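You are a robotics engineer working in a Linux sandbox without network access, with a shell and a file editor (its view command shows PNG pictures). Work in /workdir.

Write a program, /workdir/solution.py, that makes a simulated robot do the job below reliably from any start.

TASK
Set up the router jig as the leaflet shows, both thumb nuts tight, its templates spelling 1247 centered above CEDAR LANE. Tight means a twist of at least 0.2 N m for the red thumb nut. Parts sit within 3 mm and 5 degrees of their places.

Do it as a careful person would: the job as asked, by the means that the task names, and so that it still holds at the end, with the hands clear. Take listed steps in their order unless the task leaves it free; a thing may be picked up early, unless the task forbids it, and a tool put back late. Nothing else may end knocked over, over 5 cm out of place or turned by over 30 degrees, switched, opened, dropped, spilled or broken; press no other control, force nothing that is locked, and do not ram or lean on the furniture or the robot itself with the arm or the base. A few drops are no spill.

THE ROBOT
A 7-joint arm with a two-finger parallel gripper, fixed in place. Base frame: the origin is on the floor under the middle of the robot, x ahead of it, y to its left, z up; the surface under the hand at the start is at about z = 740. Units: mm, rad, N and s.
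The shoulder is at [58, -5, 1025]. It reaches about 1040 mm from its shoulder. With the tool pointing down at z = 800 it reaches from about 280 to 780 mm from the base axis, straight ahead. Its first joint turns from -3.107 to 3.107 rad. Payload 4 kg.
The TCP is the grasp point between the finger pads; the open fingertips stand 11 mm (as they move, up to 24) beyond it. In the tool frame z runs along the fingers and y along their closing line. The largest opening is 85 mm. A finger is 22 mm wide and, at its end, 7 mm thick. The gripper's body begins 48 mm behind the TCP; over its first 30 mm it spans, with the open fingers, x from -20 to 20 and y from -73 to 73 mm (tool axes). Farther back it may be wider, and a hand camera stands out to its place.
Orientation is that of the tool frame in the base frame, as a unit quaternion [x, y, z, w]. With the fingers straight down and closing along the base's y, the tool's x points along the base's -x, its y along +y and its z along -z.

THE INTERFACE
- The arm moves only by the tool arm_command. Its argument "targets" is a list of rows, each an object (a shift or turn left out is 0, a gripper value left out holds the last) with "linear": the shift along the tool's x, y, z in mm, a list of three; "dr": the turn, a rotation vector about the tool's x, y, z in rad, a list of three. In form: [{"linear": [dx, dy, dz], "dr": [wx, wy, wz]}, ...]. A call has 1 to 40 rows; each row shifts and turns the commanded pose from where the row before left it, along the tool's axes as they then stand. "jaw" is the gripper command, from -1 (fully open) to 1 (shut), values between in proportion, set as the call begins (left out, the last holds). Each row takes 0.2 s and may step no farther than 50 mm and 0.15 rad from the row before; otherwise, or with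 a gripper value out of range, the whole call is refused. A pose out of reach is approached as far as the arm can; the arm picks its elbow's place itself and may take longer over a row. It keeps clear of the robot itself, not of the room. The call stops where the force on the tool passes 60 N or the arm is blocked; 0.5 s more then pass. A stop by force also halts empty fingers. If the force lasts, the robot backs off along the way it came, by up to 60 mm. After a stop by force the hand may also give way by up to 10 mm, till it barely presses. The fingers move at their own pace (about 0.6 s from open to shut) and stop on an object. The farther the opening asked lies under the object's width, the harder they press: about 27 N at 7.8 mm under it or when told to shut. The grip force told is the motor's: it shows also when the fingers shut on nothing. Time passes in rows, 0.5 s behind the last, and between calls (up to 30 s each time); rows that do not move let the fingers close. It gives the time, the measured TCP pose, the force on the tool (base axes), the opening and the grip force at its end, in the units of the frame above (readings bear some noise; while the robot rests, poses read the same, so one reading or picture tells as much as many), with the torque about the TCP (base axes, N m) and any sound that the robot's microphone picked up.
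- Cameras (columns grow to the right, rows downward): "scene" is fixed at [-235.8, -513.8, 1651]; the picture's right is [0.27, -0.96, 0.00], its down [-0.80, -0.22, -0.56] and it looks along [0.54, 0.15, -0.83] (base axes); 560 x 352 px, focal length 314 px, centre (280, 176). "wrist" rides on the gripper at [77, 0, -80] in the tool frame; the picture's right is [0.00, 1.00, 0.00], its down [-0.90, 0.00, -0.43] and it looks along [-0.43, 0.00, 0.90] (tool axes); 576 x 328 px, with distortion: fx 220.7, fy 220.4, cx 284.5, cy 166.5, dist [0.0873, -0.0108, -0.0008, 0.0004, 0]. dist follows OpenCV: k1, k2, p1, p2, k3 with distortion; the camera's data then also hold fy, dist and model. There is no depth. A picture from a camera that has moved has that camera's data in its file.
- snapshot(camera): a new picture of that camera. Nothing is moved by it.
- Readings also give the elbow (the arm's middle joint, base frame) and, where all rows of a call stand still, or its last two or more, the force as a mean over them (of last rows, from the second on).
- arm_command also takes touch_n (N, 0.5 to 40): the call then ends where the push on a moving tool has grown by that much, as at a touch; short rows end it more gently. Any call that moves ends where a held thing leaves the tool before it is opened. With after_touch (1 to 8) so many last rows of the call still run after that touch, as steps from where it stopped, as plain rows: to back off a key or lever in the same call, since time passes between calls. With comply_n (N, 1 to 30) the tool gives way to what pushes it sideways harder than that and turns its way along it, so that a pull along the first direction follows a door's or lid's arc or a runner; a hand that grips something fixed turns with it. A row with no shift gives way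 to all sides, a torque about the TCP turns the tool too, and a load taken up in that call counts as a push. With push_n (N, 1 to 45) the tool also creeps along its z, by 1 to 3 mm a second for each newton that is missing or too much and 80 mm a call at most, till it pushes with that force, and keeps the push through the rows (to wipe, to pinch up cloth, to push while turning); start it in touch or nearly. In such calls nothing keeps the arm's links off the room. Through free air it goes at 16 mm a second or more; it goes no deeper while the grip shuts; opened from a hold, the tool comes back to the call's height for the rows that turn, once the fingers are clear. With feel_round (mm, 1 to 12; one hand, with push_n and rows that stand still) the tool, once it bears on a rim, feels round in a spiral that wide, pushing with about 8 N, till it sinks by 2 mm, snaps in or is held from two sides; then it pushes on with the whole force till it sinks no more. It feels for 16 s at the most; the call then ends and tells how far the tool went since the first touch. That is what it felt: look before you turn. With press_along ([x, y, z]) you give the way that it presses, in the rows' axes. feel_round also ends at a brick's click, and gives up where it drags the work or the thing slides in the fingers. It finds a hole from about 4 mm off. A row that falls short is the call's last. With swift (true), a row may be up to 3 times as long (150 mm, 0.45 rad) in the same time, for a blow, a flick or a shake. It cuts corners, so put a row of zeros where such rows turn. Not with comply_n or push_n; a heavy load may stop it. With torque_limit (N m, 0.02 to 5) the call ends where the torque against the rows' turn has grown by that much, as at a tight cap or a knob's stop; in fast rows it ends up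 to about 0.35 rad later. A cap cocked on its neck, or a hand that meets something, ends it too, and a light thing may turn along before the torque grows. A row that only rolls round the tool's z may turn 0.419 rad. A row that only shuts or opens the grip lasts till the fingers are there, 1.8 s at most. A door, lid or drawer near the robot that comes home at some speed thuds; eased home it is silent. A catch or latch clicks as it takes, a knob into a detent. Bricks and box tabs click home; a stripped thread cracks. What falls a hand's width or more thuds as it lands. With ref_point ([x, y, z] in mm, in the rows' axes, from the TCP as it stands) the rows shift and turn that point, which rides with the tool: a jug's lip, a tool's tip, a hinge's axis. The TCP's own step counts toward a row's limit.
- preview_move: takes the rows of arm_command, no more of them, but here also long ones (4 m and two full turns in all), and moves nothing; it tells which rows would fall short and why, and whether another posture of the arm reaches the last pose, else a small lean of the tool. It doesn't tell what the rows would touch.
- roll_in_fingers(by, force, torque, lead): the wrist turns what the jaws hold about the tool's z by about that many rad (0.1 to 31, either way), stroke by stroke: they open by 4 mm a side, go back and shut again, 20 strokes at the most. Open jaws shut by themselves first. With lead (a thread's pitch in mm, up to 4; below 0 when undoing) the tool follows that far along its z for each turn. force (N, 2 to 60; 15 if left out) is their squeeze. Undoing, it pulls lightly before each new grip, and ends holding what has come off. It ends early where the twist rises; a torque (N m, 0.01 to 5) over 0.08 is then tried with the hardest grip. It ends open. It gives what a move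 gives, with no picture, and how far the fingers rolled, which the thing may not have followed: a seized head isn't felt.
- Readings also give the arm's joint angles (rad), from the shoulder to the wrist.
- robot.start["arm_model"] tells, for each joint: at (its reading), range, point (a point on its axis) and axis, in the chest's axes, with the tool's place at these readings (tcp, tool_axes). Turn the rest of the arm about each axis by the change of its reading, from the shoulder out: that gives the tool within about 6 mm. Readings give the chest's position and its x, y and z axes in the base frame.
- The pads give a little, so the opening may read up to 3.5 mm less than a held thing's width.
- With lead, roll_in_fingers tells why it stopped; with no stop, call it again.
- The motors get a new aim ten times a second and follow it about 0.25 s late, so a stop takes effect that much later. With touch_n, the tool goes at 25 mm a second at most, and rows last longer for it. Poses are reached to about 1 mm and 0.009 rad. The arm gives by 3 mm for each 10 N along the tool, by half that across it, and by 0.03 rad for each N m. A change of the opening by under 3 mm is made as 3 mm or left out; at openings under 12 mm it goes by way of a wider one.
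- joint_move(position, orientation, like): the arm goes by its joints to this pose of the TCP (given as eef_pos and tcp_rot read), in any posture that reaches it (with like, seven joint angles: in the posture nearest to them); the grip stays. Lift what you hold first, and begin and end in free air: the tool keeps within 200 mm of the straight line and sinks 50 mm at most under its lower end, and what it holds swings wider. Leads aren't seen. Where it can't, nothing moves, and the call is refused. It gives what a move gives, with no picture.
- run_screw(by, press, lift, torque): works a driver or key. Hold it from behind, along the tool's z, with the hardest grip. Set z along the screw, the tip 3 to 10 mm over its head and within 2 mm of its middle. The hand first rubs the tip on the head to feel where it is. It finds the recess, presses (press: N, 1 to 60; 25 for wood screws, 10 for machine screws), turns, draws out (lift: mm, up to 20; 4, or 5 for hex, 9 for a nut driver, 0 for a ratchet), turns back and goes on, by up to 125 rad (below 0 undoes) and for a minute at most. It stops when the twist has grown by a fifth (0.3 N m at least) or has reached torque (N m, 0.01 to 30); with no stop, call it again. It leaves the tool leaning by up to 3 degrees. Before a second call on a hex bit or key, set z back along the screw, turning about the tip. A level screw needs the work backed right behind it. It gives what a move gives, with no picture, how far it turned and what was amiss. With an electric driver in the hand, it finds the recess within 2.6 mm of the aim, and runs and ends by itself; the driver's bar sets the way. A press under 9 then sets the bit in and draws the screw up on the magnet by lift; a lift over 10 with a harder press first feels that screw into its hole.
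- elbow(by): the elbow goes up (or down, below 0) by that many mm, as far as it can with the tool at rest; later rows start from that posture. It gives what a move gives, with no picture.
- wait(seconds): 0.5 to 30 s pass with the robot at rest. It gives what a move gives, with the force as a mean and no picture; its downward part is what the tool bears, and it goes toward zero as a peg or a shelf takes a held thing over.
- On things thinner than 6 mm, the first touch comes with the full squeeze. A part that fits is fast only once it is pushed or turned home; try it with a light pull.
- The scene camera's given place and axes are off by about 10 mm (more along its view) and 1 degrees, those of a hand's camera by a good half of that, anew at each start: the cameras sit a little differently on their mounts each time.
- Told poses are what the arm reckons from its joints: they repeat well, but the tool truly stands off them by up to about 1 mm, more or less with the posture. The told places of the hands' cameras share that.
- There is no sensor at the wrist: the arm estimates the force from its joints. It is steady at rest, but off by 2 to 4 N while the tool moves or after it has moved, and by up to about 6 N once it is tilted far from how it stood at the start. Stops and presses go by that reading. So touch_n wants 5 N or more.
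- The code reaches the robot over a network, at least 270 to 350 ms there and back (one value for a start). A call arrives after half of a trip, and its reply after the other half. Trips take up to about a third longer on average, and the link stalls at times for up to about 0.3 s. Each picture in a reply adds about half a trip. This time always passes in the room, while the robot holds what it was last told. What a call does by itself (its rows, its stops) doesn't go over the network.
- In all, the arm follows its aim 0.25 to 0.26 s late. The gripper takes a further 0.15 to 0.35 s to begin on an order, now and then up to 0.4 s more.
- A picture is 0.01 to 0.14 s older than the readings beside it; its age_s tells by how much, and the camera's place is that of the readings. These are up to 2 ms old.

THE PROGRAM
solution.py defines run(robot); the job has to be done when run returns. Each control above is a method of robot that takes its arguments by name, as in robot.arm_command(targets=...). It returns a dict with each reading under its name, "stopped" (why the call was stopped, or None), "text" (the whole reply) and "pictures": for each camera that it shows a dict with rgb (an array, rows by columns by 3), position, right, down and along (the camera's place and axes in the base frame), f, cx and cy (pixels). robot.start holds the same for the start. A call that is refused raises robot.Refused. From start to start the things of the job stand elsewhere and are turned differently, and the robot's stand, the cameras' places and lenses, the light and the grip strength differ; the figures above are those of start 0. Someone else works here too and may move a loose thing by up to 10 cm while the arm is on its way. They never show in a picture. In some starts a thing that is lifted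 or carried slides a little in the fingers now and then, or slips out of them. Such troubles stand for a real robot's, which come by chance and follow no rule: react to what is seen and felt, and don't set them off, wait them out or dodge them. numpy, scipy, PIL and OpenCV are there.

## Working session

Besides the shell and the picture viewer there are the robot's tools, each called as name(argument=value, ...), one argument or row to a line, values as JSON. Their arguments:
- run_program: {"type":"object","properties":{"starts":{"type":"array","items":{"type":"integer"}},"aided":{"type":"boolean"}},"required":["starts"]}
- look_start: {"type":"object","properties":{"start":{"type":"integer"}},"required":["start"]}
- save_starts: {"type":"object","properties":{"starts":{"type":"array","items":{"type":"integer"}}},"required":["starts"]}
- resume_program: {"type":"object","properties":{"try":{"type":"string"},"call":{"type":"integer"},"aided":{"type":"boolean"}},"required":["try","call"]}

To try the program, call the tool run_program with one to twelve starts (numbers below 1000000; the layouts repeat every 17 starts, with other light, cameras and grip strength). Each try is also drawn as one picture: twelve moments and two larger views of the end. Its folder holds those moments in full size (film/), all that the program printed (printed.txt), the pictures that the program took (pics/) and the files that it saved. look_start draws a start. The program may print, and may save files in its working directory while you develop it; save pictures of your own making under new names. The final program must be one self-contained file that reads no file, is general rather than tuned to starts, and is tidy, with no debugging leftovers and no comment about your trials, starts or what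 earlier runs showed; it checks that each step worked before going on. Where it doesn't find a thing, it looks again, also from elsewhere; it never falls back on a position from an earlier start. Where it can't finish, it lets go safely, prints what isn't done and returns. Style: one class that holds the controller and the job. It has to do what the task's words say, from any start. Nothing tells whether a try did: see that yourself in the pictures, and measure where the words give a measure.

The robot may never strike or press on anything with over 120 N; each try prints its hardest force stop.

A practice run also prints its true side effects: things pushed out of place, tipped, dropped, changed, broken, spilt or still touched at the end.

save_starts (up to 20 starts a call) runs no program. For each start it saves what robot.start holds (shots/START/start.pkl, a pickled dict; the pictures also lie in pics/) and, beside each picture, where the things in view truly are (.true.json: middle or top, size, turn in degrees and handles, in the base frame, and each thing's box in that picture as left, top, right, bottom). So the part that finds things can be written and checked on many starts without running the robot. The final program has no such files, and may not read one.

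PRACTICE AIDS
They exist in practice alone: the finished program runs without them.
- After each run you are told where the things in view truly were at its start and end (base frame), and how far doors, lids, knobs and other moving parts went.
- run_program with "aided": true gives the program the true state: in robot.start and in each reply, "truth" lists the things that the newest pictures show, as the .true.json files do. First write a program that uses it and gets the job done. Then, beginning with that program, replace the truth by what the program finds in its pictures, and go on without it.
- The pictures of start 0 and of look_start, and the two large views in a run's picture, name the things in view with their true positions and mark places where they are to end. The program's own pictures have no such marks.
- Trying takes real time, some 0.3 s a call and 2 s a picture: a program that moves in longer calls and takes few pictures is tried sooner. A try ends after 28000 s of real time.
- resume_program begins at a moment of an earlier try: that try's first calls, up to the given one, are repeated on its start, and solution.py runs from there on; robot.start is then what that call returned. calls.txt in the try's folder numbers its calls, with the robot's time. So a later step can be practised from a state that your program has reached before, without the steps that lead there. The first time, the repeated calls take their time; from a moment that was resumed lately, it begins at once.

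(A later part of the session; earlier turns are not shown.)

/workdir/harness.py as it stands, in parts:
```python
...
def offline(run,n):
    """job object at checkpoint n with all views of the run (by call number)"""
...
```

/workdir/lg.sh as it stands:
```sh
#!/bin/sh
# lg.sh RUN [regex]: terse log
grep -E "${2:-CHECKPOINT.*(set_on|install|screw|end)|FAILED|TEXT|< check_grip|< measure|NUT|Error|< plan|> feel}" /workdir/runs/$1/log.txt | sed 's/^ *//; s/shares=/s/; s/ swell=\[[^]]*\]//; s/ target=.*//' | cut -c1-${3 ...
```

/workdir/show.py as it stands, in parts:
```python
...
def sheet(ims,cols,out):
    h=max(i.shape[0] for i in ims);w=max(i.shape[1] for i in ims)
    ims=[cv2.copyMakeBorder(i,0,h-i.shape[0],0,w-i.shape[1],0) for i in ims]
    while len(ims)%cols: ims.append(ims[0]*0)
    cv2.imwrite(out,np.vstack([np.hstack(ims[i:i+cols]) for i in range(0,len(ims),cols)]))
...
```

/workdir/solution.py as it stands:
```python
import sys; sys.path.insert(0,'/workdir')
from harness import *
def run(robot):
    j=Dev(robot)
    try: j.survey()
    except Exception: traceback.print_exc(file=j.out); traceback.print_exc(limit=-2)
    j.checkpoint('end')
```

```bash
cd /workdir && nproc && ls runs | tail -30 && for d in runs/019_*; do echo $d $(ls $d | grep ck_ | tr '\n' ' '); grep -E "FAILED|Error|Trace" $d/log.txt; grep "< note" $d/log.txt | tail -1 | cut -c1-700; grep -E "< fit bed" $d/log.txt | tail -1 | cut -c1-150;  grep -E "  #[0-9]+ [0-9]+s" $d/log.txt | tail -1 | cut -c1-30; done
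```

```text
2
005_start1
006_start1
007_start1
008_start1
010_start1
011_start1
011_start6
012_start1
013_start6
014_start1
014_start6
015_start1
016_start6
017_start1
017_start16
017_start2
017_start6
018_start6
019_start17
019_start20
019_start21
019_start22
019_start24
019_start25
019_start26
019_start27
019_start28
019_start29
019_start30
019_start31
runs/019_start17 ck_0.pkl ck_40.pkl
 < note   wi(-0,-184,-12,t0) na(-0,-133,-12,t0) na(0,-235,-12,t0) cl(362,65,-23,t0) cl(-355,64,-22,t0) th(425,-7,-12,t0) 7(427,-90,-20,t0) L(-356,-229,-20,t11) D(340,-5,-20,t0) A(-295,-10,-19,t0) 5(-355,-10,-19,t0) E(-415,-175,-19,t0) A(367,-92,-21,t7) C(362,-158,-18,t0) 1(-355,-93,-21,t0) 4(-268,-185,-19,t0) 2(307,-94,-20,t0) N(-448,-94,-23,t4) R(310,-177,-23,t0) M(-295,-93,-21,t0)
 < fit bed <(396.71 -357.26 778.95 y-135.03 t0.00) score=0.99 shares=[1.   0.   0.51] swell=[ 0.09  0.   -0.58]> 
   #39 87s joint_move  -> [498
runs/019_start20 ck_0.pkl ck_35.pkl
 < note   na(10,-141,-11,t0) wi(13,-191,-12,t0) na(15,-242,-12,t0) cl(370,100,-24,t11) cl(-355,64,-23,t0) th(-443,7,-12,t0) th(408,15,-13,t0) 7(435,-138,-19,t0) A(355,-93,-21,t0) L(-357,-227,-22,t14) D(337,7,-19,t0) N(-415,-93,-19,t0) 5(-355,-10,-19,t0) 1(-355,-93,-20,t0) 2(295,-93,-20,t0) C(355,-175,-21,t0) R(295,-175,-20,t0) A(-285,-10,-20,t0) E(-439,-167,-21,t0) 4(-295,-174,-16,t0) E(428,-201,-17,t0) M(-295,-93,-18,t0)
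 < fit bed <(396.33 -356.55 778.94 y-134.99 t0.02) score=1.00 shares=[1.   0.   0.62] swell=[ 0.02  0.   -0.77]> 
   #34 82s joint_move  -> [484
runs/019_start21 ck_0.pkl ck_40.pkl
 < note   na(15,-123,-11,t0) wi(15,-174,-13,t0) na(14,-225,-12,t0) cl(355,64,-21,t0) cl(-421,67,-21,t0) th(-440,-6,-14,t0) th(415,-9,-14,t0) N(-420,-62,-19,t0) L(-355,-174,-18,t0) 7(415,-92,-20,t0) C(336,-194,-16,t0) A(-264,36,-19,t0) A(355,-93,-20,t0) 1(-355,-93,-18,t0) 5(-355,-11,-17,t0) 2(286,-125,-20,t0) D(364,-13,-16,t0) 4(-295,-174,-16,t0) R(288,-21,-19,t0) M(-295,-93,-18,t0) E(-412,-224,-20,t14) E(424,-203,-19,t0)
 < fit bed <(482.91 77.71 778.61 y-90.04 t0.01) score=0.99 shares=[1.   0.   0.42] swell=[ 0.51  0.   -0.32]> 
   #39 95s joint_move  -> [480
runs/019_start22 ck_0.pkl ck_42.pkl
 < note   na(8,-124,-12,t0) wi(9,-175,-12,t0) na(10,-226,-12,t0) cl(-355,64,-22,t0) cl(417,94,-24,t6) th(-426,-1,-12,t0) th(374,-18,-15,t0) L(-353,-200,-16,t0) A(355,-93,-20,t0) 5(-355,-10,-18,t0) 2(306,63,-21,t0) C(355,-174,-19,t0) D(295,-10,-20,t0) 1(-355,-93,-19,t0) A(-289,-20,-19,t0) R(295,-176,-22,t0) N(-466,-82,-21,t12) 7(434,-38,-21,t0) E(435,-212,-19,t0) 4(-295,-175,-19,t0) E(-427,-188,-19,t0) M(-295,-93,-20,t0)
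 < fit bed <(361.25 -392.37 779.10 y-135.00 t0.01) score=1.00 shares=[1.   0.   0.42] swell=[-0.02  0.   -0.52]> 
   #41 98s joint_move  -> [478
runs/019_start24 ck_0.pkl ck_41.pkl
 < note   wi(-11,-191,-12,t0) na(-9,-140,-12,t0) na(-13,-242,-12,t0) cl(-368,106,-25,t4) cl(345,59,-22,t0) th(-416,-10,-12,t0) th(351,-67,-12,t0) L(-355,-175,-20,t0) 7(435,-69,-18,t0) D(290,-18,-20,t0) C(361,-179,-19,t0) A(343,-9,-19,t0) 1(-379,-103,-19,t4) E(421,-175,-20,t0) E(-459,-152,-21,t12) 5(-355,-11,-17,t0) 2(296,-101,-19,t0) N(-464,-61,-21,t13) A(-294,-10,-21,t0) R(300,-184,-23,t0) 4(-295,-174,-18,t0) M(-295,-93,-20,t0)
 < fit bed <(397.01 -428.02 778.90 y-135.01 t0.02) score=1.00 shares=[1.   0.   0.39] swell=[ 0.01  0.   -0.6 ]> 
   #40 90s joint_move  -> [493
runs/019_start25 ck_0.pkl ck_40.pkl
 < note   na(16,-228,-12,t0) wi(17,-177,-12,t0) na(18,-126,-13,t0) cl(356,85,-22,t0) cl(-413,85,-22,t0) th(-416,-11,-12,t0) L(-384,-183,-19,t0) 7(417,-72,-21,t0) D(338,29,-20,t0) A(357,-72,-20,t6) C(358,-154,-20,t0) 2(297,-72,-20,t0) A(-295,-11,-18,t0) N(-415,-93,-20,t0) 1(-355,-93,-20,t0) 5(-355,-10,-22,t0) E(435,-184,-20,t0) E(-457,-237,-24,t11) 4(-286,-189,-20,t0) R(299,-210,-22,t17) M(-294,-94,-21,t0) th(290,-155,-14,t0)
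 < fit bed <(431.55 -321.34 779.40 y-135.04 t0.02) score=1.00 shares=[1.   0.   0.48] swell=[ 0.07  0.   -0.46]> 
   #39 86s joint_move  -> [537
runs/019_start26 ck_0.pkl ck_42.pkl
 < note   na(17,-141,-11,t0) wi(18,-192,-11,t0) na(20,-243,-11,t0) cl(314,102,-23,t4) cl(-354,63,-22,t0) th(-448,16,-12,t0) th(431,0,-18,t0) 7(415,-93,-20,t0) A(-295,-10,-20,t0) A(349,-28,-19,t0) 5(-355,-10,-19,t0) 1(-355,-93,-19,t0) N(-426,-52,-20,t0) D(435,74,-17,t0) 2(295,-93,-19,t0) E(-415,-174,-18,t0) C(355,-174,-18,t0) L(-360,-232,-22,t11) E(415,-175,-20,t0) R(302,-202,-18,t0) 4(-295,-175,-19,t0) M(-295,-93,-21,t0)
 < fit bed <(325.73 -427.91 778.89 y-135.03 t0.01) score=0.96 shares=[0.99 0.   0.49] swell=[ 0.34  0.   -0.68]> 
   #41 96s joint_move  -> [418
runs/019_start27 ck_0.pkl ck_42.pkl
 < note   na(-11,-129,-12,t0) wi(-13,-180,-12,t0) na(-15,-231,-12,t0) cl(334,94,-23,t14) cl(-384,100,-23,t5) th(-439,-17,-10,t0) th(416,-10,-11,t8) L(-355,-175,-20,t0) A(365,-20,-19,t0) 2(286,-78,-19,t0) 7(416,-92,-19,t0) D(296,-10,-19,t0) A(-295,-11,-18,t0) 5(-355,-10,-20,t0) C(355,-174,-20,t0) E(416,-173,-18,t0) 1(-355,-93,-19,t0) 4(-290,-234,-24,t12) N(-463,-80,-21,t11) E(-458,-202,-22,t12) R(294,-176,-23,t0) M(-295,-93,-20,t0)
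 < fit bed <(431.96 -392.37 778.94 y-135.05 t0.02) score=0.99 shares=[1.   0.   0.47] swell=[-0.08  0.   -0.38]> 
   #41 97s joint_move  -> [528
runs/019_start28 ck_0.pkl ck_40.pkl
 < note   wi(0,-184,-11,t0) na(0,-235,-11,t0) na(0,-133,-11,t0) cl(361,72,-22,t0) cl(-335,98,-23,t19) th(-415,-10,-14,t0) th(392,-6,-16,t0) L(-355,-174,-17,t0) 7(422,-85,-20,t0) A(-445,35,-20,t0) D(302,-3,-20,t0) 5(-355,-10,-18,t0) C(363,-167,-19,t0) A(362,-85,-18,t0) 2(297,-131,-19,t0) 1(-355,-93,-19,t0) N(-419,-133,-20,t0) E(-449,-209,-20,t0) E(429,-203,-18,t0) 4(-291,-202,-20,t0) R(300,-198,-20,t0) M(-295,-93,-18,t0)
 < fit bed <(483.12 77.88 778.54 y-90.01 t0.01) score=1.00 shares=[1.   0.   0.41] swell=[ 0.49  0.   -0.51]> 
   #39 95s joint_move  -> [484
runs/019_start29 ck_0.pkl ck_40.pkl
 < note   na(14,-123,-11,t0) wi(14,-174,-11,t0) na(14,-225,-11,t0) cl(356,64,-22,t0) th(-416,-11,-12,t0) th(416,-9,-17,t0) L(-355,-175,-18,t0) 7(416,-93,-21,t0) A(356,-93,-20,t0) D(296,-10,-19,t0) E(-416,-175,-19,t0) A(-296,-11,-17,t0) 1(-356,-93,-19,t0) N(-462,-83,-16,t15) 5(-356,-10,-21,t0) C(356,-175,-19,t0) 2(296,-93,-20,t5) E(437,-160,-19,t0) R(301,-191,-17,t0) 4(-271,-179,-20,t0) M(-296,-93,-18,t0)
 < fit bed <(483.57 -22.15 778.34 y-90.03 t0.03) score=1.00 shares=[1.  0.  0.5] swell=[ 0.52  0.   -0.33]> 
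   #39 91s joint_move  -> [484
runs/019_start30 ck_0.pkl ck_40.pkl
 < note   wi(11,-178,-12,t0) na(9,-127,-12,t0) na(12,-229,-12,t0) cl(355,64,-22,t0) cl(-462,57,-24,t5) th(-401,-24,-15,t0) th(402,-19,-16,t0) L(-355,-174,-18,t0) 7(418,-82,-18,t0) 1(-355,-93,-19,t0) 5(-355,-11,-16,t0) D(343,-15,-20,t0) N(-415,-93,-19,t0) A(355,-93,-20,t0) C(313,-159,-20,t0) 2(295,-93,-20,t0) 4(-275,-180,-21,t0) E(-415,-174,-18,t0) E(415,-175,-18,t0) A(-276,35,-19,t0) R(289,-232,-22,t13) M(-295,-93,-18,t0)
 < fit bed <(431.69 -322.29 778.87 y-135.04 t0.01) score=1.00 shares=[1.   0.   0.49] swell=[ 0.28  0.   -0.42]> 
   #39 83s joint_move  -> [528
runs/019_start31 ck_0.pkl ck_42.pkl
 < note   na(-17,-134,-12,t0) wi(-17,-185,-13,t0) na(-16,-236,-12,t0) cl(-355,64,-22,t0) cl(425,78,-22,t0) th(-416,-10,-12,t0) th(433,-24,-11,t8) 7(416,-93,-19,t0) L(-355,-174,-18,t0) D(313,-20,-19,t0) A(356,-93,-21,t0) 5(-355,-10,-19,t0) C(356,-175,-19,t0) 2(296,-94,-20,t0) A(-296,-11,-17,t0) R(296,-175,-20,t0) E(429,-164,-20,t0) 4(-296,-175,-19,t0) N(-415,-93,-19,t0) E(-425,-201,-18,t0) 1(-354,-93,-22,t0) M(-295,-93,-19,t0)
 < fit bed <(467.81 -357.29 779.02 y-134.97 t0.01) score=1.00 shares=[1.   0.   0.48] swell=[ 0.18  0.   -0.58]> 
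   #41 95s joint_move  -> [562
```

```bash
cd /workdir && ls shots | tr '\n' ' '; ls shots/17 shots/17/pics; python3 -c "
import json,glob
f=glob.glob('shots/17/pics/*scene*true.json')[0]
d=json.load(open(f)); print(type(d)); 
for t in (d if isinstance(d,list) else d['things']): print(t)
" | cut -c1-260; ls runs/019_start17 runs/019_start17/film | head -40
```

```text
0 1 10 11 12 13 14 15 16 17 18 19 2 20 21 22 23 24 25 26 27 28 29 3 30 31 32 33 34 35 36 4 5 6 7 8 9 shots/17:
pics
start.pkl

shots/17/pics:
000_scene.json
000_scene.png
000_scene.true.json
000_wrist.json
000_wrist.png
000_wrist.true.json
<class 'dict'>
{'name': 'router jig bed', 'centre': [397.0, -357.0, 775.0], 'size': [460.0, 190.0, 71.0], 'yaw': -135.0, 'tilt': 0, 'foot_top_z': [740.0, 811.0], 'box': [180, 108, 327, 225]}
{'name': 'narrow pin rail', 'centre': [230.0, -191.0, 764.0], 'size': [440.0, 14.0, 17.0], 'yaw': -135.0, 'tilt': 0, 'foot_top_z': [756.0, 773.0], 'box': [287, 144, 370, 246]}
{'name': 'wide pin rail', 'centre': [266.0, -227.0, 764.0], 'size': [440.0, 43.0, 17.0], 'yaw': -135.0, 'tilt': 0, 'foot_top_z': [756.0, 773.0], 'box': [263, 137, 358, 239]}
{'name': 'narrow pin rail', 'centre': [303.0, -263.0, 764.0], 'size': [440.0, 14.0, 17.0], 'yaw': -135.0, 'tilt': 0, 'foot_top_z': [756.0, 773.0], 'box': [251, 134, 339, 227]}
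{'name': 'clamp bar', 'centre': [692.0, -151.0, 753.0], 'size': [24.0, 150.0, 10.0], 'yaw': 135.0, 'tilt': 0, 'foot_top_z': [748.0, 758.0], 'box': [123, 206, 179, 253]}
{'name': 'clamp bar', 'centre': [186.0, -658.0, 753.0], 'size': [24.0, 150.0, 10.0], 'yaw': 137.0, 'tilt': 0, 'foot_top_z': [748.0, 758.0], 'box': [291, 90, 317, 112]}
{'name': 'number one template', 'centre': [582.0, -40.0, 753.0], 'size': [34.0, 54.0, 10.0], 'yaw': -135.0, 'tilt': 0, 'foot_top_z': [748.0, 758.0], 'box': [188, 246, 216, 270]}
{'name': 'number two template', 'centre': [113.0, -508.0, 753.0], 'size': [34.0, 54.0, 10.0], 'yaw': -133.0, 'tilt': 0, 'foot_top_z': [748.0, 758.0], 'box': [328, 115, 347, 127]}
{'name': 'number four template', 'centre': [455.0, -37.0, 753.0], 'size': [34.0, 54.0, 10.0], 'yaw': 155.0, 'tilt': 0, 'foot_top_z': [748.0, 758.0], 'box': [249, 238, 269, 262]}
{'name': 'number seven template', 'centre': [31.0, -596.0, 753.0], 'size': [34.0, 54.0, 10.0], 'yaw': -133.0, 'tilt': 0, 'foot_top_z': [748.0, 758.0], 'box': [343, 100, 361, 110]}
{'name': 'letter c template', 'centre': [29.0, -500.0, 753.0], 'size': [34.0, 54.0, 10.0], 'yaw': 46.0, 'tilt': 0, 'foot_top_z': [748.0, 758.0], 'box': [353, 114, 372, 125]}
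{'name': 'letter e template', 'centre': [566.0, 60.0, 753.0], 'size': [34.0, 54.0, 10.0], 'yaw': -135.0, 'tilt': 0, 'foot_top_z': [748.0, 758.0], 'box': [197, 283, 228, 311]}
{'name': 'letter d template', 'centre': [153.0, -594.0, 753.0], 'size': [34.0, 54.0, 10.0], 'yaw': -78.0, 'tilt': 0, 'foot_top_z': [748.0, 758.0], 'box': [310, 104, 328, 114]}
{'name': 'letter a template', 'centre': [598.0, -142.0, 753.0], 'size': [34.0, 54.0, 10.0], 'yaw': -135.0, 'tilt': 0, 'foot_top_z': [748.0, 758.0], 'box': [179, 215, 206, 236]}
{'name': 'letter r template', 'centre': [53.0, -452.0, 753.0], 'size': [34.0, 54.0, 10.0], 'yaw': -133.0, 'tilt': 0, 'foot_top_z': [748.0, 758.0], 'box': [351, 122, 371, 134]}
{'name': 'letter l template', 'centre': [487.0, 57.0, 751.0], 'size': [34.0, 54.0, 10.0], 'yaw': -159.0, 'tilt': 12, 'foot_top_z': [740.0, 763.0], 'box': [239, 274, 265, 304]}
runs/019_start17:
calls.txt
ck_0.pkl
ck_40.pkl
film
film.png
log.txt
pics
printed.txt
rec.pkl
solution.py

runs/019_start17/film:
00_0s.png
01_7s.png
02_14s.png
03_24s.png
04_29s.png
05_39s.png
06_46s.png
07_51s.png
08_64s.png
09_80s.png
10_87s.png
11_88s.png
```

View /workdir/runs/019_start17/film.png

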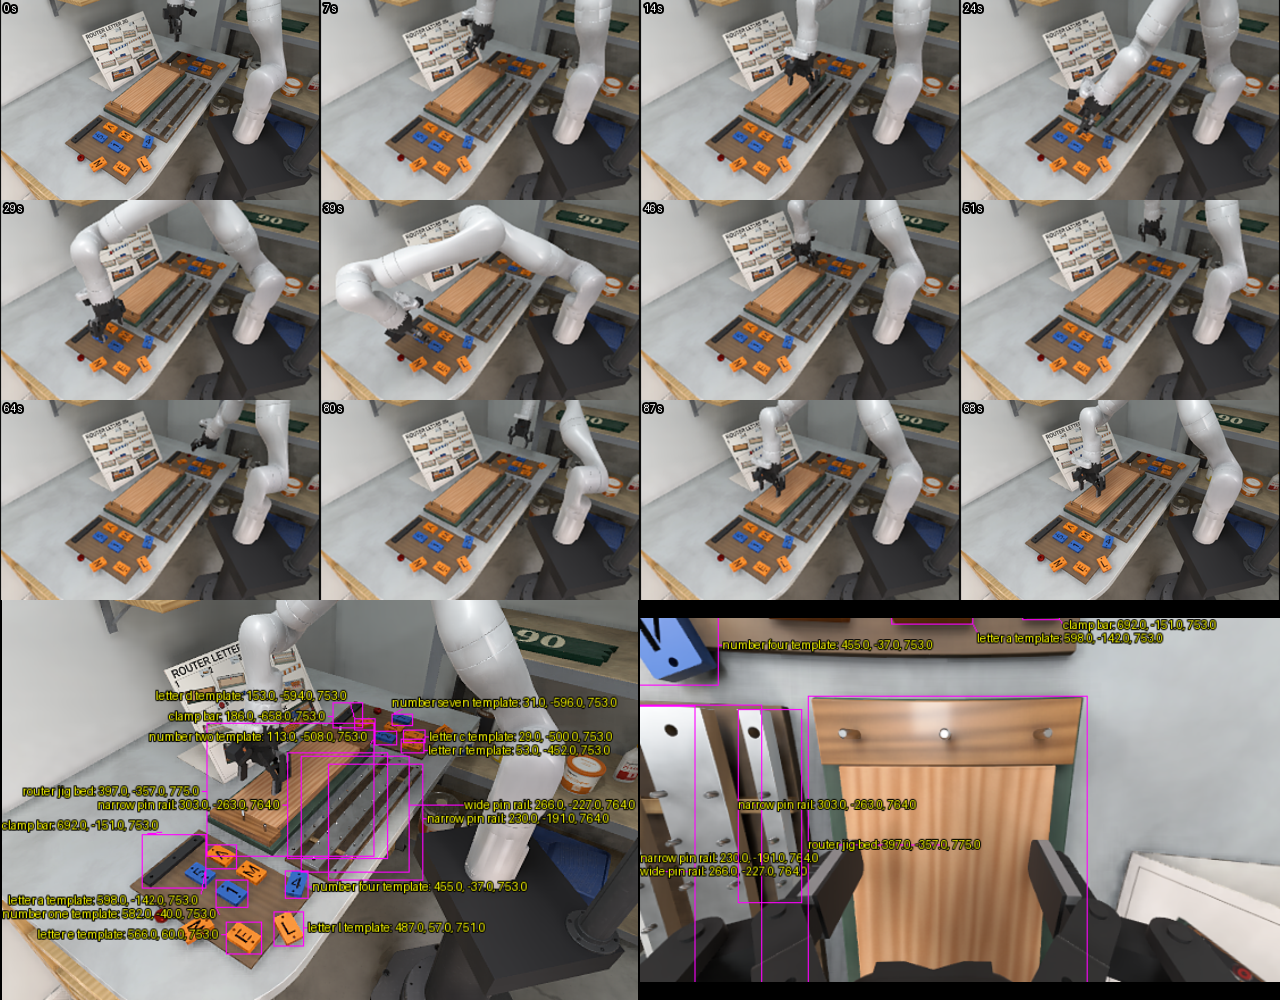

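```bash
cd /workdir && cat > t12.py <<'E'
from harness import *
import show
ims=[]
for run,n in (('019_start17',40),('019_start29',40)):
    j,V=offline(run,n)
    print(run,list(V))
    ks=list(V)
    for k in ks[1:4]+ks[9:12]:
        im=np.clip(V[k].image[:,:,::-1],0,255).astype(np.uint8).copy(); cv2.putText(im,run[4:]+' %d'%k,(5,22),0,0.7,(0,255,255),2); ims.append(im)
show.sheet(ims,3,'v/a.png')
E
python3 t12.py
```

```text
019_start17 [2, 4, 6, 8, 10, 13, 17, 19, 21, 23, 25, 27, 29, 32, 36, 38, 40]
019_start29 [2, 4, 6, 8, 10, 13, 17, 19, 21, 23, 25, 27, 29, 32, 36, 38, 40]
```

View /workdir/v/a.png

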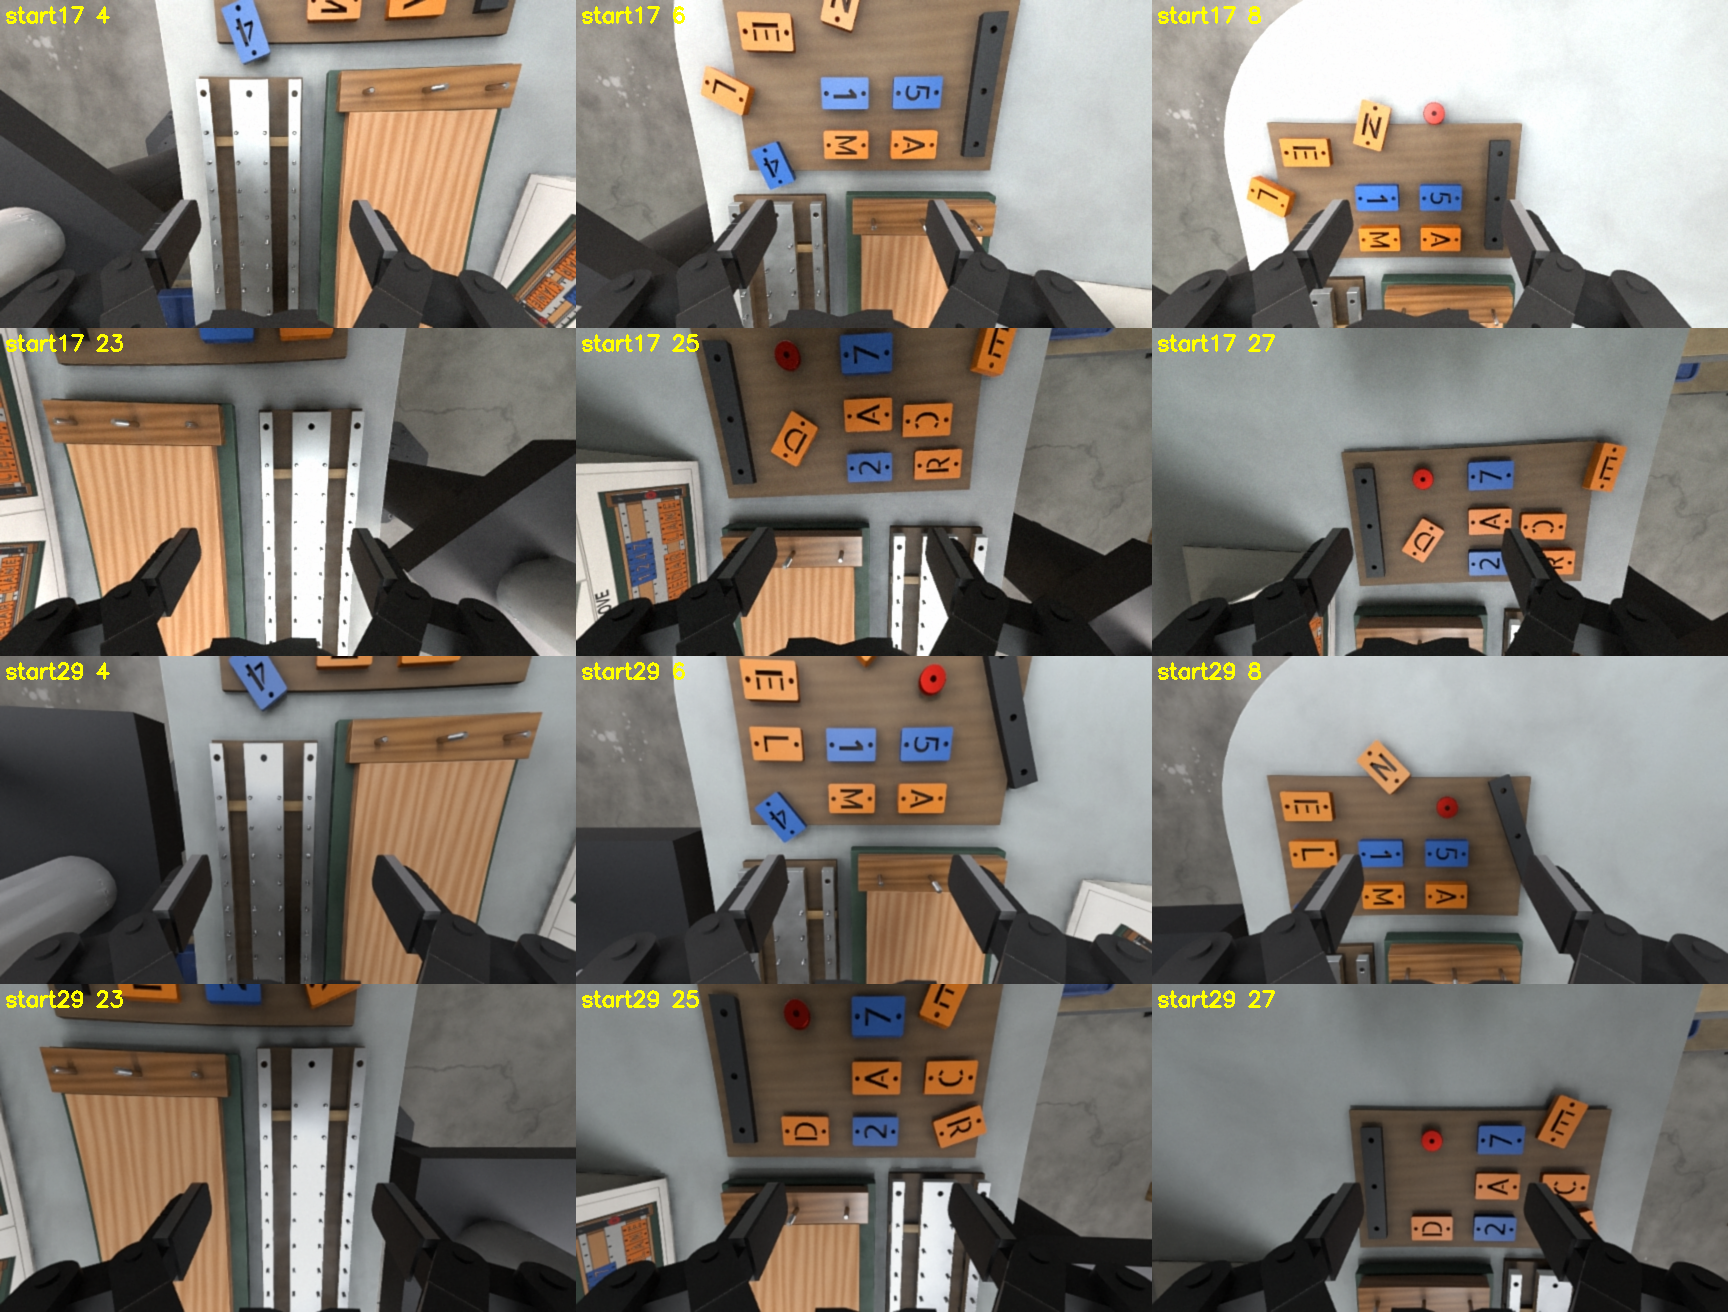

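```bash
cd /workdir && cat runs/018_start6/solution.py; cut -c1-260 runs/018_start6/log.txt; cat runs/017_start6/solution.py; ./lg.sh 017_start6 | tail -40
```

```text
import sys; sys.path.insert(0,'/workdir')
from harness import *
def run(robot):
    j=Dev.resume(robot,'017_start6',227)
    def nut():
        v=j.snapshot()
        f=j.fit('thumb nut',j.jig@flat(-205,0,(inverse(j.jig)@j.in_hand().pose)[2,3]),[v],(8,5,3,2),(.01,.01,5,.001,.001,.001)); j.log('NUT',rpy(inverse(j.jig)@f.pose),f.shares)
    try:
        nut()
        j.lower(4); nut()
        j.call('arm_command',targets=[{}]*5,push_n=8); nut()
        for k in range(3):
            s=j.call('roll_in_fingers',by=31,lead=1.0,torque=0.4); nut()
            if s: break
        j.checkpoint('tight')
        j.call('roll_in_fingers',by=2,lead=1.0,torque=0.4); nut()
    except Exception: traceback.print_exc(file=j.out); traceback.print_exc(limit=-2)
  #228 snap
< fit thumb nut <(557.31 -218.42 820.59 y-134.70 t0.03) score=0.84 shares=[0.   0.88 0.84] swell=[ 0.   -0.28 -0.23]> 
NUT (-205.00 0.00 41.66 yaw 0.00 pitch -0.00 roll -0.00) [0.   0.88 0.84]
> lower [4]
   #229 413s arm_command[2] {'touch_n': 6.0} -> [556.4, -218.3, 835.1] F[0.5, 0.4, 0.4] T[-0.01, 0.04, 0.12] w25.5 q3 0.01 q7 0.17 
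      TEXT stopped in row 2: TOUCH
  #230 snap
< fit thumb nut <(557.31 -218.42 820.65 y-134.70 t0.03) score=0.92 shares=[0.   1.   0.92] swell=[ 0.   -0.28 -0.25]> 
NUT (-205.00 0.00 41.72 yaw 0.00 pitch -0.00 roll -0.00) [0.   1.   0.92]
  #231 416s arm_command[5] {'push_n': 8} -> [556.3, -218.3, 835.1] F[-1.7, 1.4, 7.0] T[0.01, 0.09, 0.11] w25.5 q3 0.01 q7 0.17 
     TEXT mean force: [-1.8, 1.45, 7.18]
  #232 snap
< fit thumb nut <(557.31 -218.42 820.49 y-134.70 t0.03) score=0.84 shares=[0.   0.88 0.84] swell=[ 0.   -0.23 -0.16]> 
NUT (-205.00 0.00 41.55 yaw 0.00 pitch -0.00 roll -0.00) [0.   0.88 0.84]
  #233 479s roll_in_fingers {'by': 31, 'lead': 1.0, 'torque': 0.4} -> [557.4, -218.6, 832.3] F[0.2, 0.6, -2.1] T[-0.09, -0.05, -0.04] w38.5 q3 0.90 q7 -2.78 
     TEXT mean force: [0.39, 0.32, -2.96] | fingers rolled: 16.057 | strokes: 6
  #234 snap
< fit thumb nut <(557.31 -218.42 818.48 y-134.70 t0.03) score=0.63 shares=[0.   0.69 0.63] swell=[ 0.    0.04 -0.22]> 
NUT (-205.00 0.00 39.55 yaw -0.00 pitch -0.00 roll 0.00) [0.   0.69 0.63]
  #235 552s roll_in_fingers {'by': 31, 'lead': 1.0, 'torque': 0.4} -> [557.6, -219.2, 830.3] F[0.4, 2.1, -1.3] T[-0.36, 0.12, -0.01] w36.4 q3 0.89 q7 -2.79 
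     TEXT mean force: [0.39, 2.05, -1.32] | fingers rolled: 15.708 | strokes: 6
  #236 snap
< fit thumb nut <(557.31 -218.42 815.65 y-134.70 t0.03) score=0.77 shares=[0.   0.94 0.77] swell=[ 0.   -0.35 -0.08]> 
NUT (-205.00 0.00 36.72 yaw 0.00 pitch -0.00 roll 0.00) [0.   0.94 0.77]
  #237 601s roll_in_fingers {'by': 31, 'lead': 1.0, 'torque': 0.4} -> [557.6, -219.4, 829.5] F[0.4, 0.6, -1.9] T[-0.21, 0.04, -0.02] w36.4 q3 0.15 q7 -0.22 
     TEXT mean force: [0.56, 0.93, -1.94] | fingers rolled: 6.301 | strokes: 5 | stopped: the twist at the wrist rose to the torque asked for
  #238 snap
< fit thumb nut <(557.31 -218.42 814.54 y-134.70 t0.04) score=0.68 shares=[0.   0.69 0.68] swell=[ 0.    0.23 -0.21]> 
NUT (-205.00 -0.00 35.61 yaw -0.00 pitch -0.00 roll -0.00) [0.   0.69 0.68]
CHECKPOINT 238 tight real 179s cpu 1s
  #239 614s roll_in_fingers {'by': 2, 'lead': 1.0, 'torque': 0.4} -> [557.5, -219.3, 829.5] F[0.9, -0.3, -1.7] T[0.04, 0.11, -0.09] w36.9 q3 0.17 q7 -0.28 
     TEXT mean force: [0.98, -0.19, -1.89] | fingers rolled: 0.017 | strokes: 2 | stopped: the twist at the wrist rose to the torque asked for
  #240 snap
< fit thumb nut <(557.31 -218.42 814.36 y-134.70 t0.03) score=0.70 shares=[0.   0.69 0.7 ] swell=[ 0.   -0.02 -0.09]> 
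NUT (-205.00 -0.00 35.43 yaw -0.00 pitch -0.00 roll -0.00) [0.   0.69 0.7 ]
import sys; sys.path.insert(0,'/workdir')
from harness import *
def run(robot):
    j=Dev(robot)
    try:
        j.work()
        j.checkpoint('bars')
        j.fetch('thumb nut',None,j.jig@flat(-POST_X,0,36))
        j.line_up(j.held.way.target,STUD_TOP-21)
        j.checkpoint('hover')
        j.lower(12); j.check_grip()
        j.checkpoint('down')
        for k in range(3):
            j.call('roll_in_fingers',by=6.3,lead=1.0,torque=0.3)
            v=j.snapshot()
            f=j.fit('thumb nut',j.in_hand().pose,[v],(8,5,3,2),(1,1,5,.001,.001,.001)); j.log('NUT',rpy(inverse(j.jig)@f.pose))
    except Exception: traceback.print_exc(file=j.out); traceback.print_exc(limit=-2)
    j.checkpoint('end')
< measure  <(456.27 -406.43 789.83 y-134.68 t0.02) score=0.85 s[0.85 0.   0.55]> 
CHECKPOINT 94 set_on [narrow rail, None] real 166s cpu 11s
< plan  <hold=(8.23 -0.00 18.51 y180.00 t20.05) opening=22 room=20.02 cost=3.50
< measure  <(213.08 -197.28 767.13 y-135.84 t0.00) score=0.99 s[1.   0.97 0.76]> 
< plan  <hold=(4.77 -0.00 17.26 y180.00 t11.46) opening=22 room=20.73 cost=1.65
< check_grip   grip (-0.03 0.06 -20.85 yaw -180.00 pitch -9.59 roll -0.00) in jig (0.31 -60.11 33.43 yaw 0.11 pitch 2.06 roll -0.12)
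< measure  <(370.62 -321.64 789.82 y-134.69 t0.00) score=0.94 s[0.94 0.   0.75]> 
CHECKPOINT 117 set_on [clamp bar, None] real 194s cpu 11s
< plan  <hold=(-4.73 0.00 17.41 y0.00 t11.46) opening=32 room=9.58 cost=2.00
< measure  <(754.98 -111.07 757.90 y15.95 t0.00) score=0.64 s[0.64 0.94 0.  ]> 
< plan  <hold=(0.00 0.00 15.30 y0.00 t0.00) opening=32 room=11.90 cost=0.00
< check_grip   grip (-1.00 0.15 -15.48 yaw 0.08 pitch 0.50 roll 0.00) in jig (-204.40 -1.04 48.08 yaw 90.23 pitch 0.29 roll 0.12)
< measure  <(557.35 -217.96 798.45 y-44.56 t0.00) score=0.76 s[0.76 0.81 0.  ]> 
CHECKPOINT 139 set_on [clamp bar, None] real 222s cpu 11s
< plan  <hold=(-0.00 -0.00 15.30 y180.00 t0.00) opening=32 room=4.47 cost=0.00
< measure  <(191.12 -651.86 757.94 y45.04 t0.00) score=0.42 s[0.42 1.   0.  ]> 
FAILED in inspect : it is no longer where it was
FAILED in fetch : it is no longer where it was
< plan  <hold=(4.73 -0.00 17.01 y180.00 t11.46) opening=32 room=4.15 cost=1.60
< measure  <(191.06 -651.78 757.57 y45.00 t0.00) score=0.38 s[0.38 1.   0.  ]> 
FAILED in inspect : it is no longer where it was
FAILED in fetch : it is no longer where it was
< plan  <hold=(-0.00 -0.00 15.44 y180.00 t0.00) opening=32 room=1.45 cost=1.78
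< measure  <(191.12 -652.08 757.92 y45.05 t0.00) score=0.48 s[0.48 1.   0.  ]> 
< plan  <hold=(-0.00 -0.00 15.30 y180.00 t0.00) opening=32 room=11.93 cost=0.00
< check_grip   grip (-0.39 0.18 -16.92 yaw 179.95 pitch -0.48 roll 0.00) in jig (204.97 -0.08 48.13 yaw -90.27 pitch -0.33 roll 0.03)
< measure  <(268.54 -509.31 798.33 y135.07 t0.00) score=0.72 s[0.72 0.75 0.  ]> 
< plan  <hold=(0.00 0.00 15.25 y-60.00 t0.00) opening=33.00 room=18.41 cost=0.00
< measure  <(151.30 -624.10 763.84 y-0.02 t0.00) score=0.88 s[0.   1.   0.93]> 
< plan  <hold=(0.00 0.00 15.25 y-60.00 t0.00) opening=33.00 room=17.89 cost=0.00
< check_grip   grip (0.97 0.06 -14.50 yaw 60.24 pitch 0.31 roll 0.10) in jig (-204.97 0.08 53.37 yaw -179.99 pitch 0.28 roll 0.10)
TEXT stopped in row 5: TOUCH
< check_grip   grip (0.82 0.09 -14.71 yaw 60.24 pitch 0.73 roll 0.33) in jig (-205.00 0.01 41.26 yaw -179.99 pitch 0.70 roll 0.33)
TEXT mean force: [1.15, 0.42, -1.45] | fingers rolled: 6.301 | strokes: 3
NUT (-204.66 -0.09 41.02 yaw -1.04 pitch 0.63 roll 0.72)
TEXT mean force: [-0.16, 0.87, -0.8] | fingers rolled: 6.301 | strokes: 3
NUT (-204.87 0.09 40.09 yaw -2.19 pitch 0.42 roll 0.45)
TEXT mean force: [0.68, 0.13, -2.38] | fingers rolled: 6.301 | strokes: 3
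NUT (-204.77 0.49 38.55 yaw -3.11 pitch 0.26 roll 0.43)
CHECKPOINT 233 end real 415s cpu 30s
```

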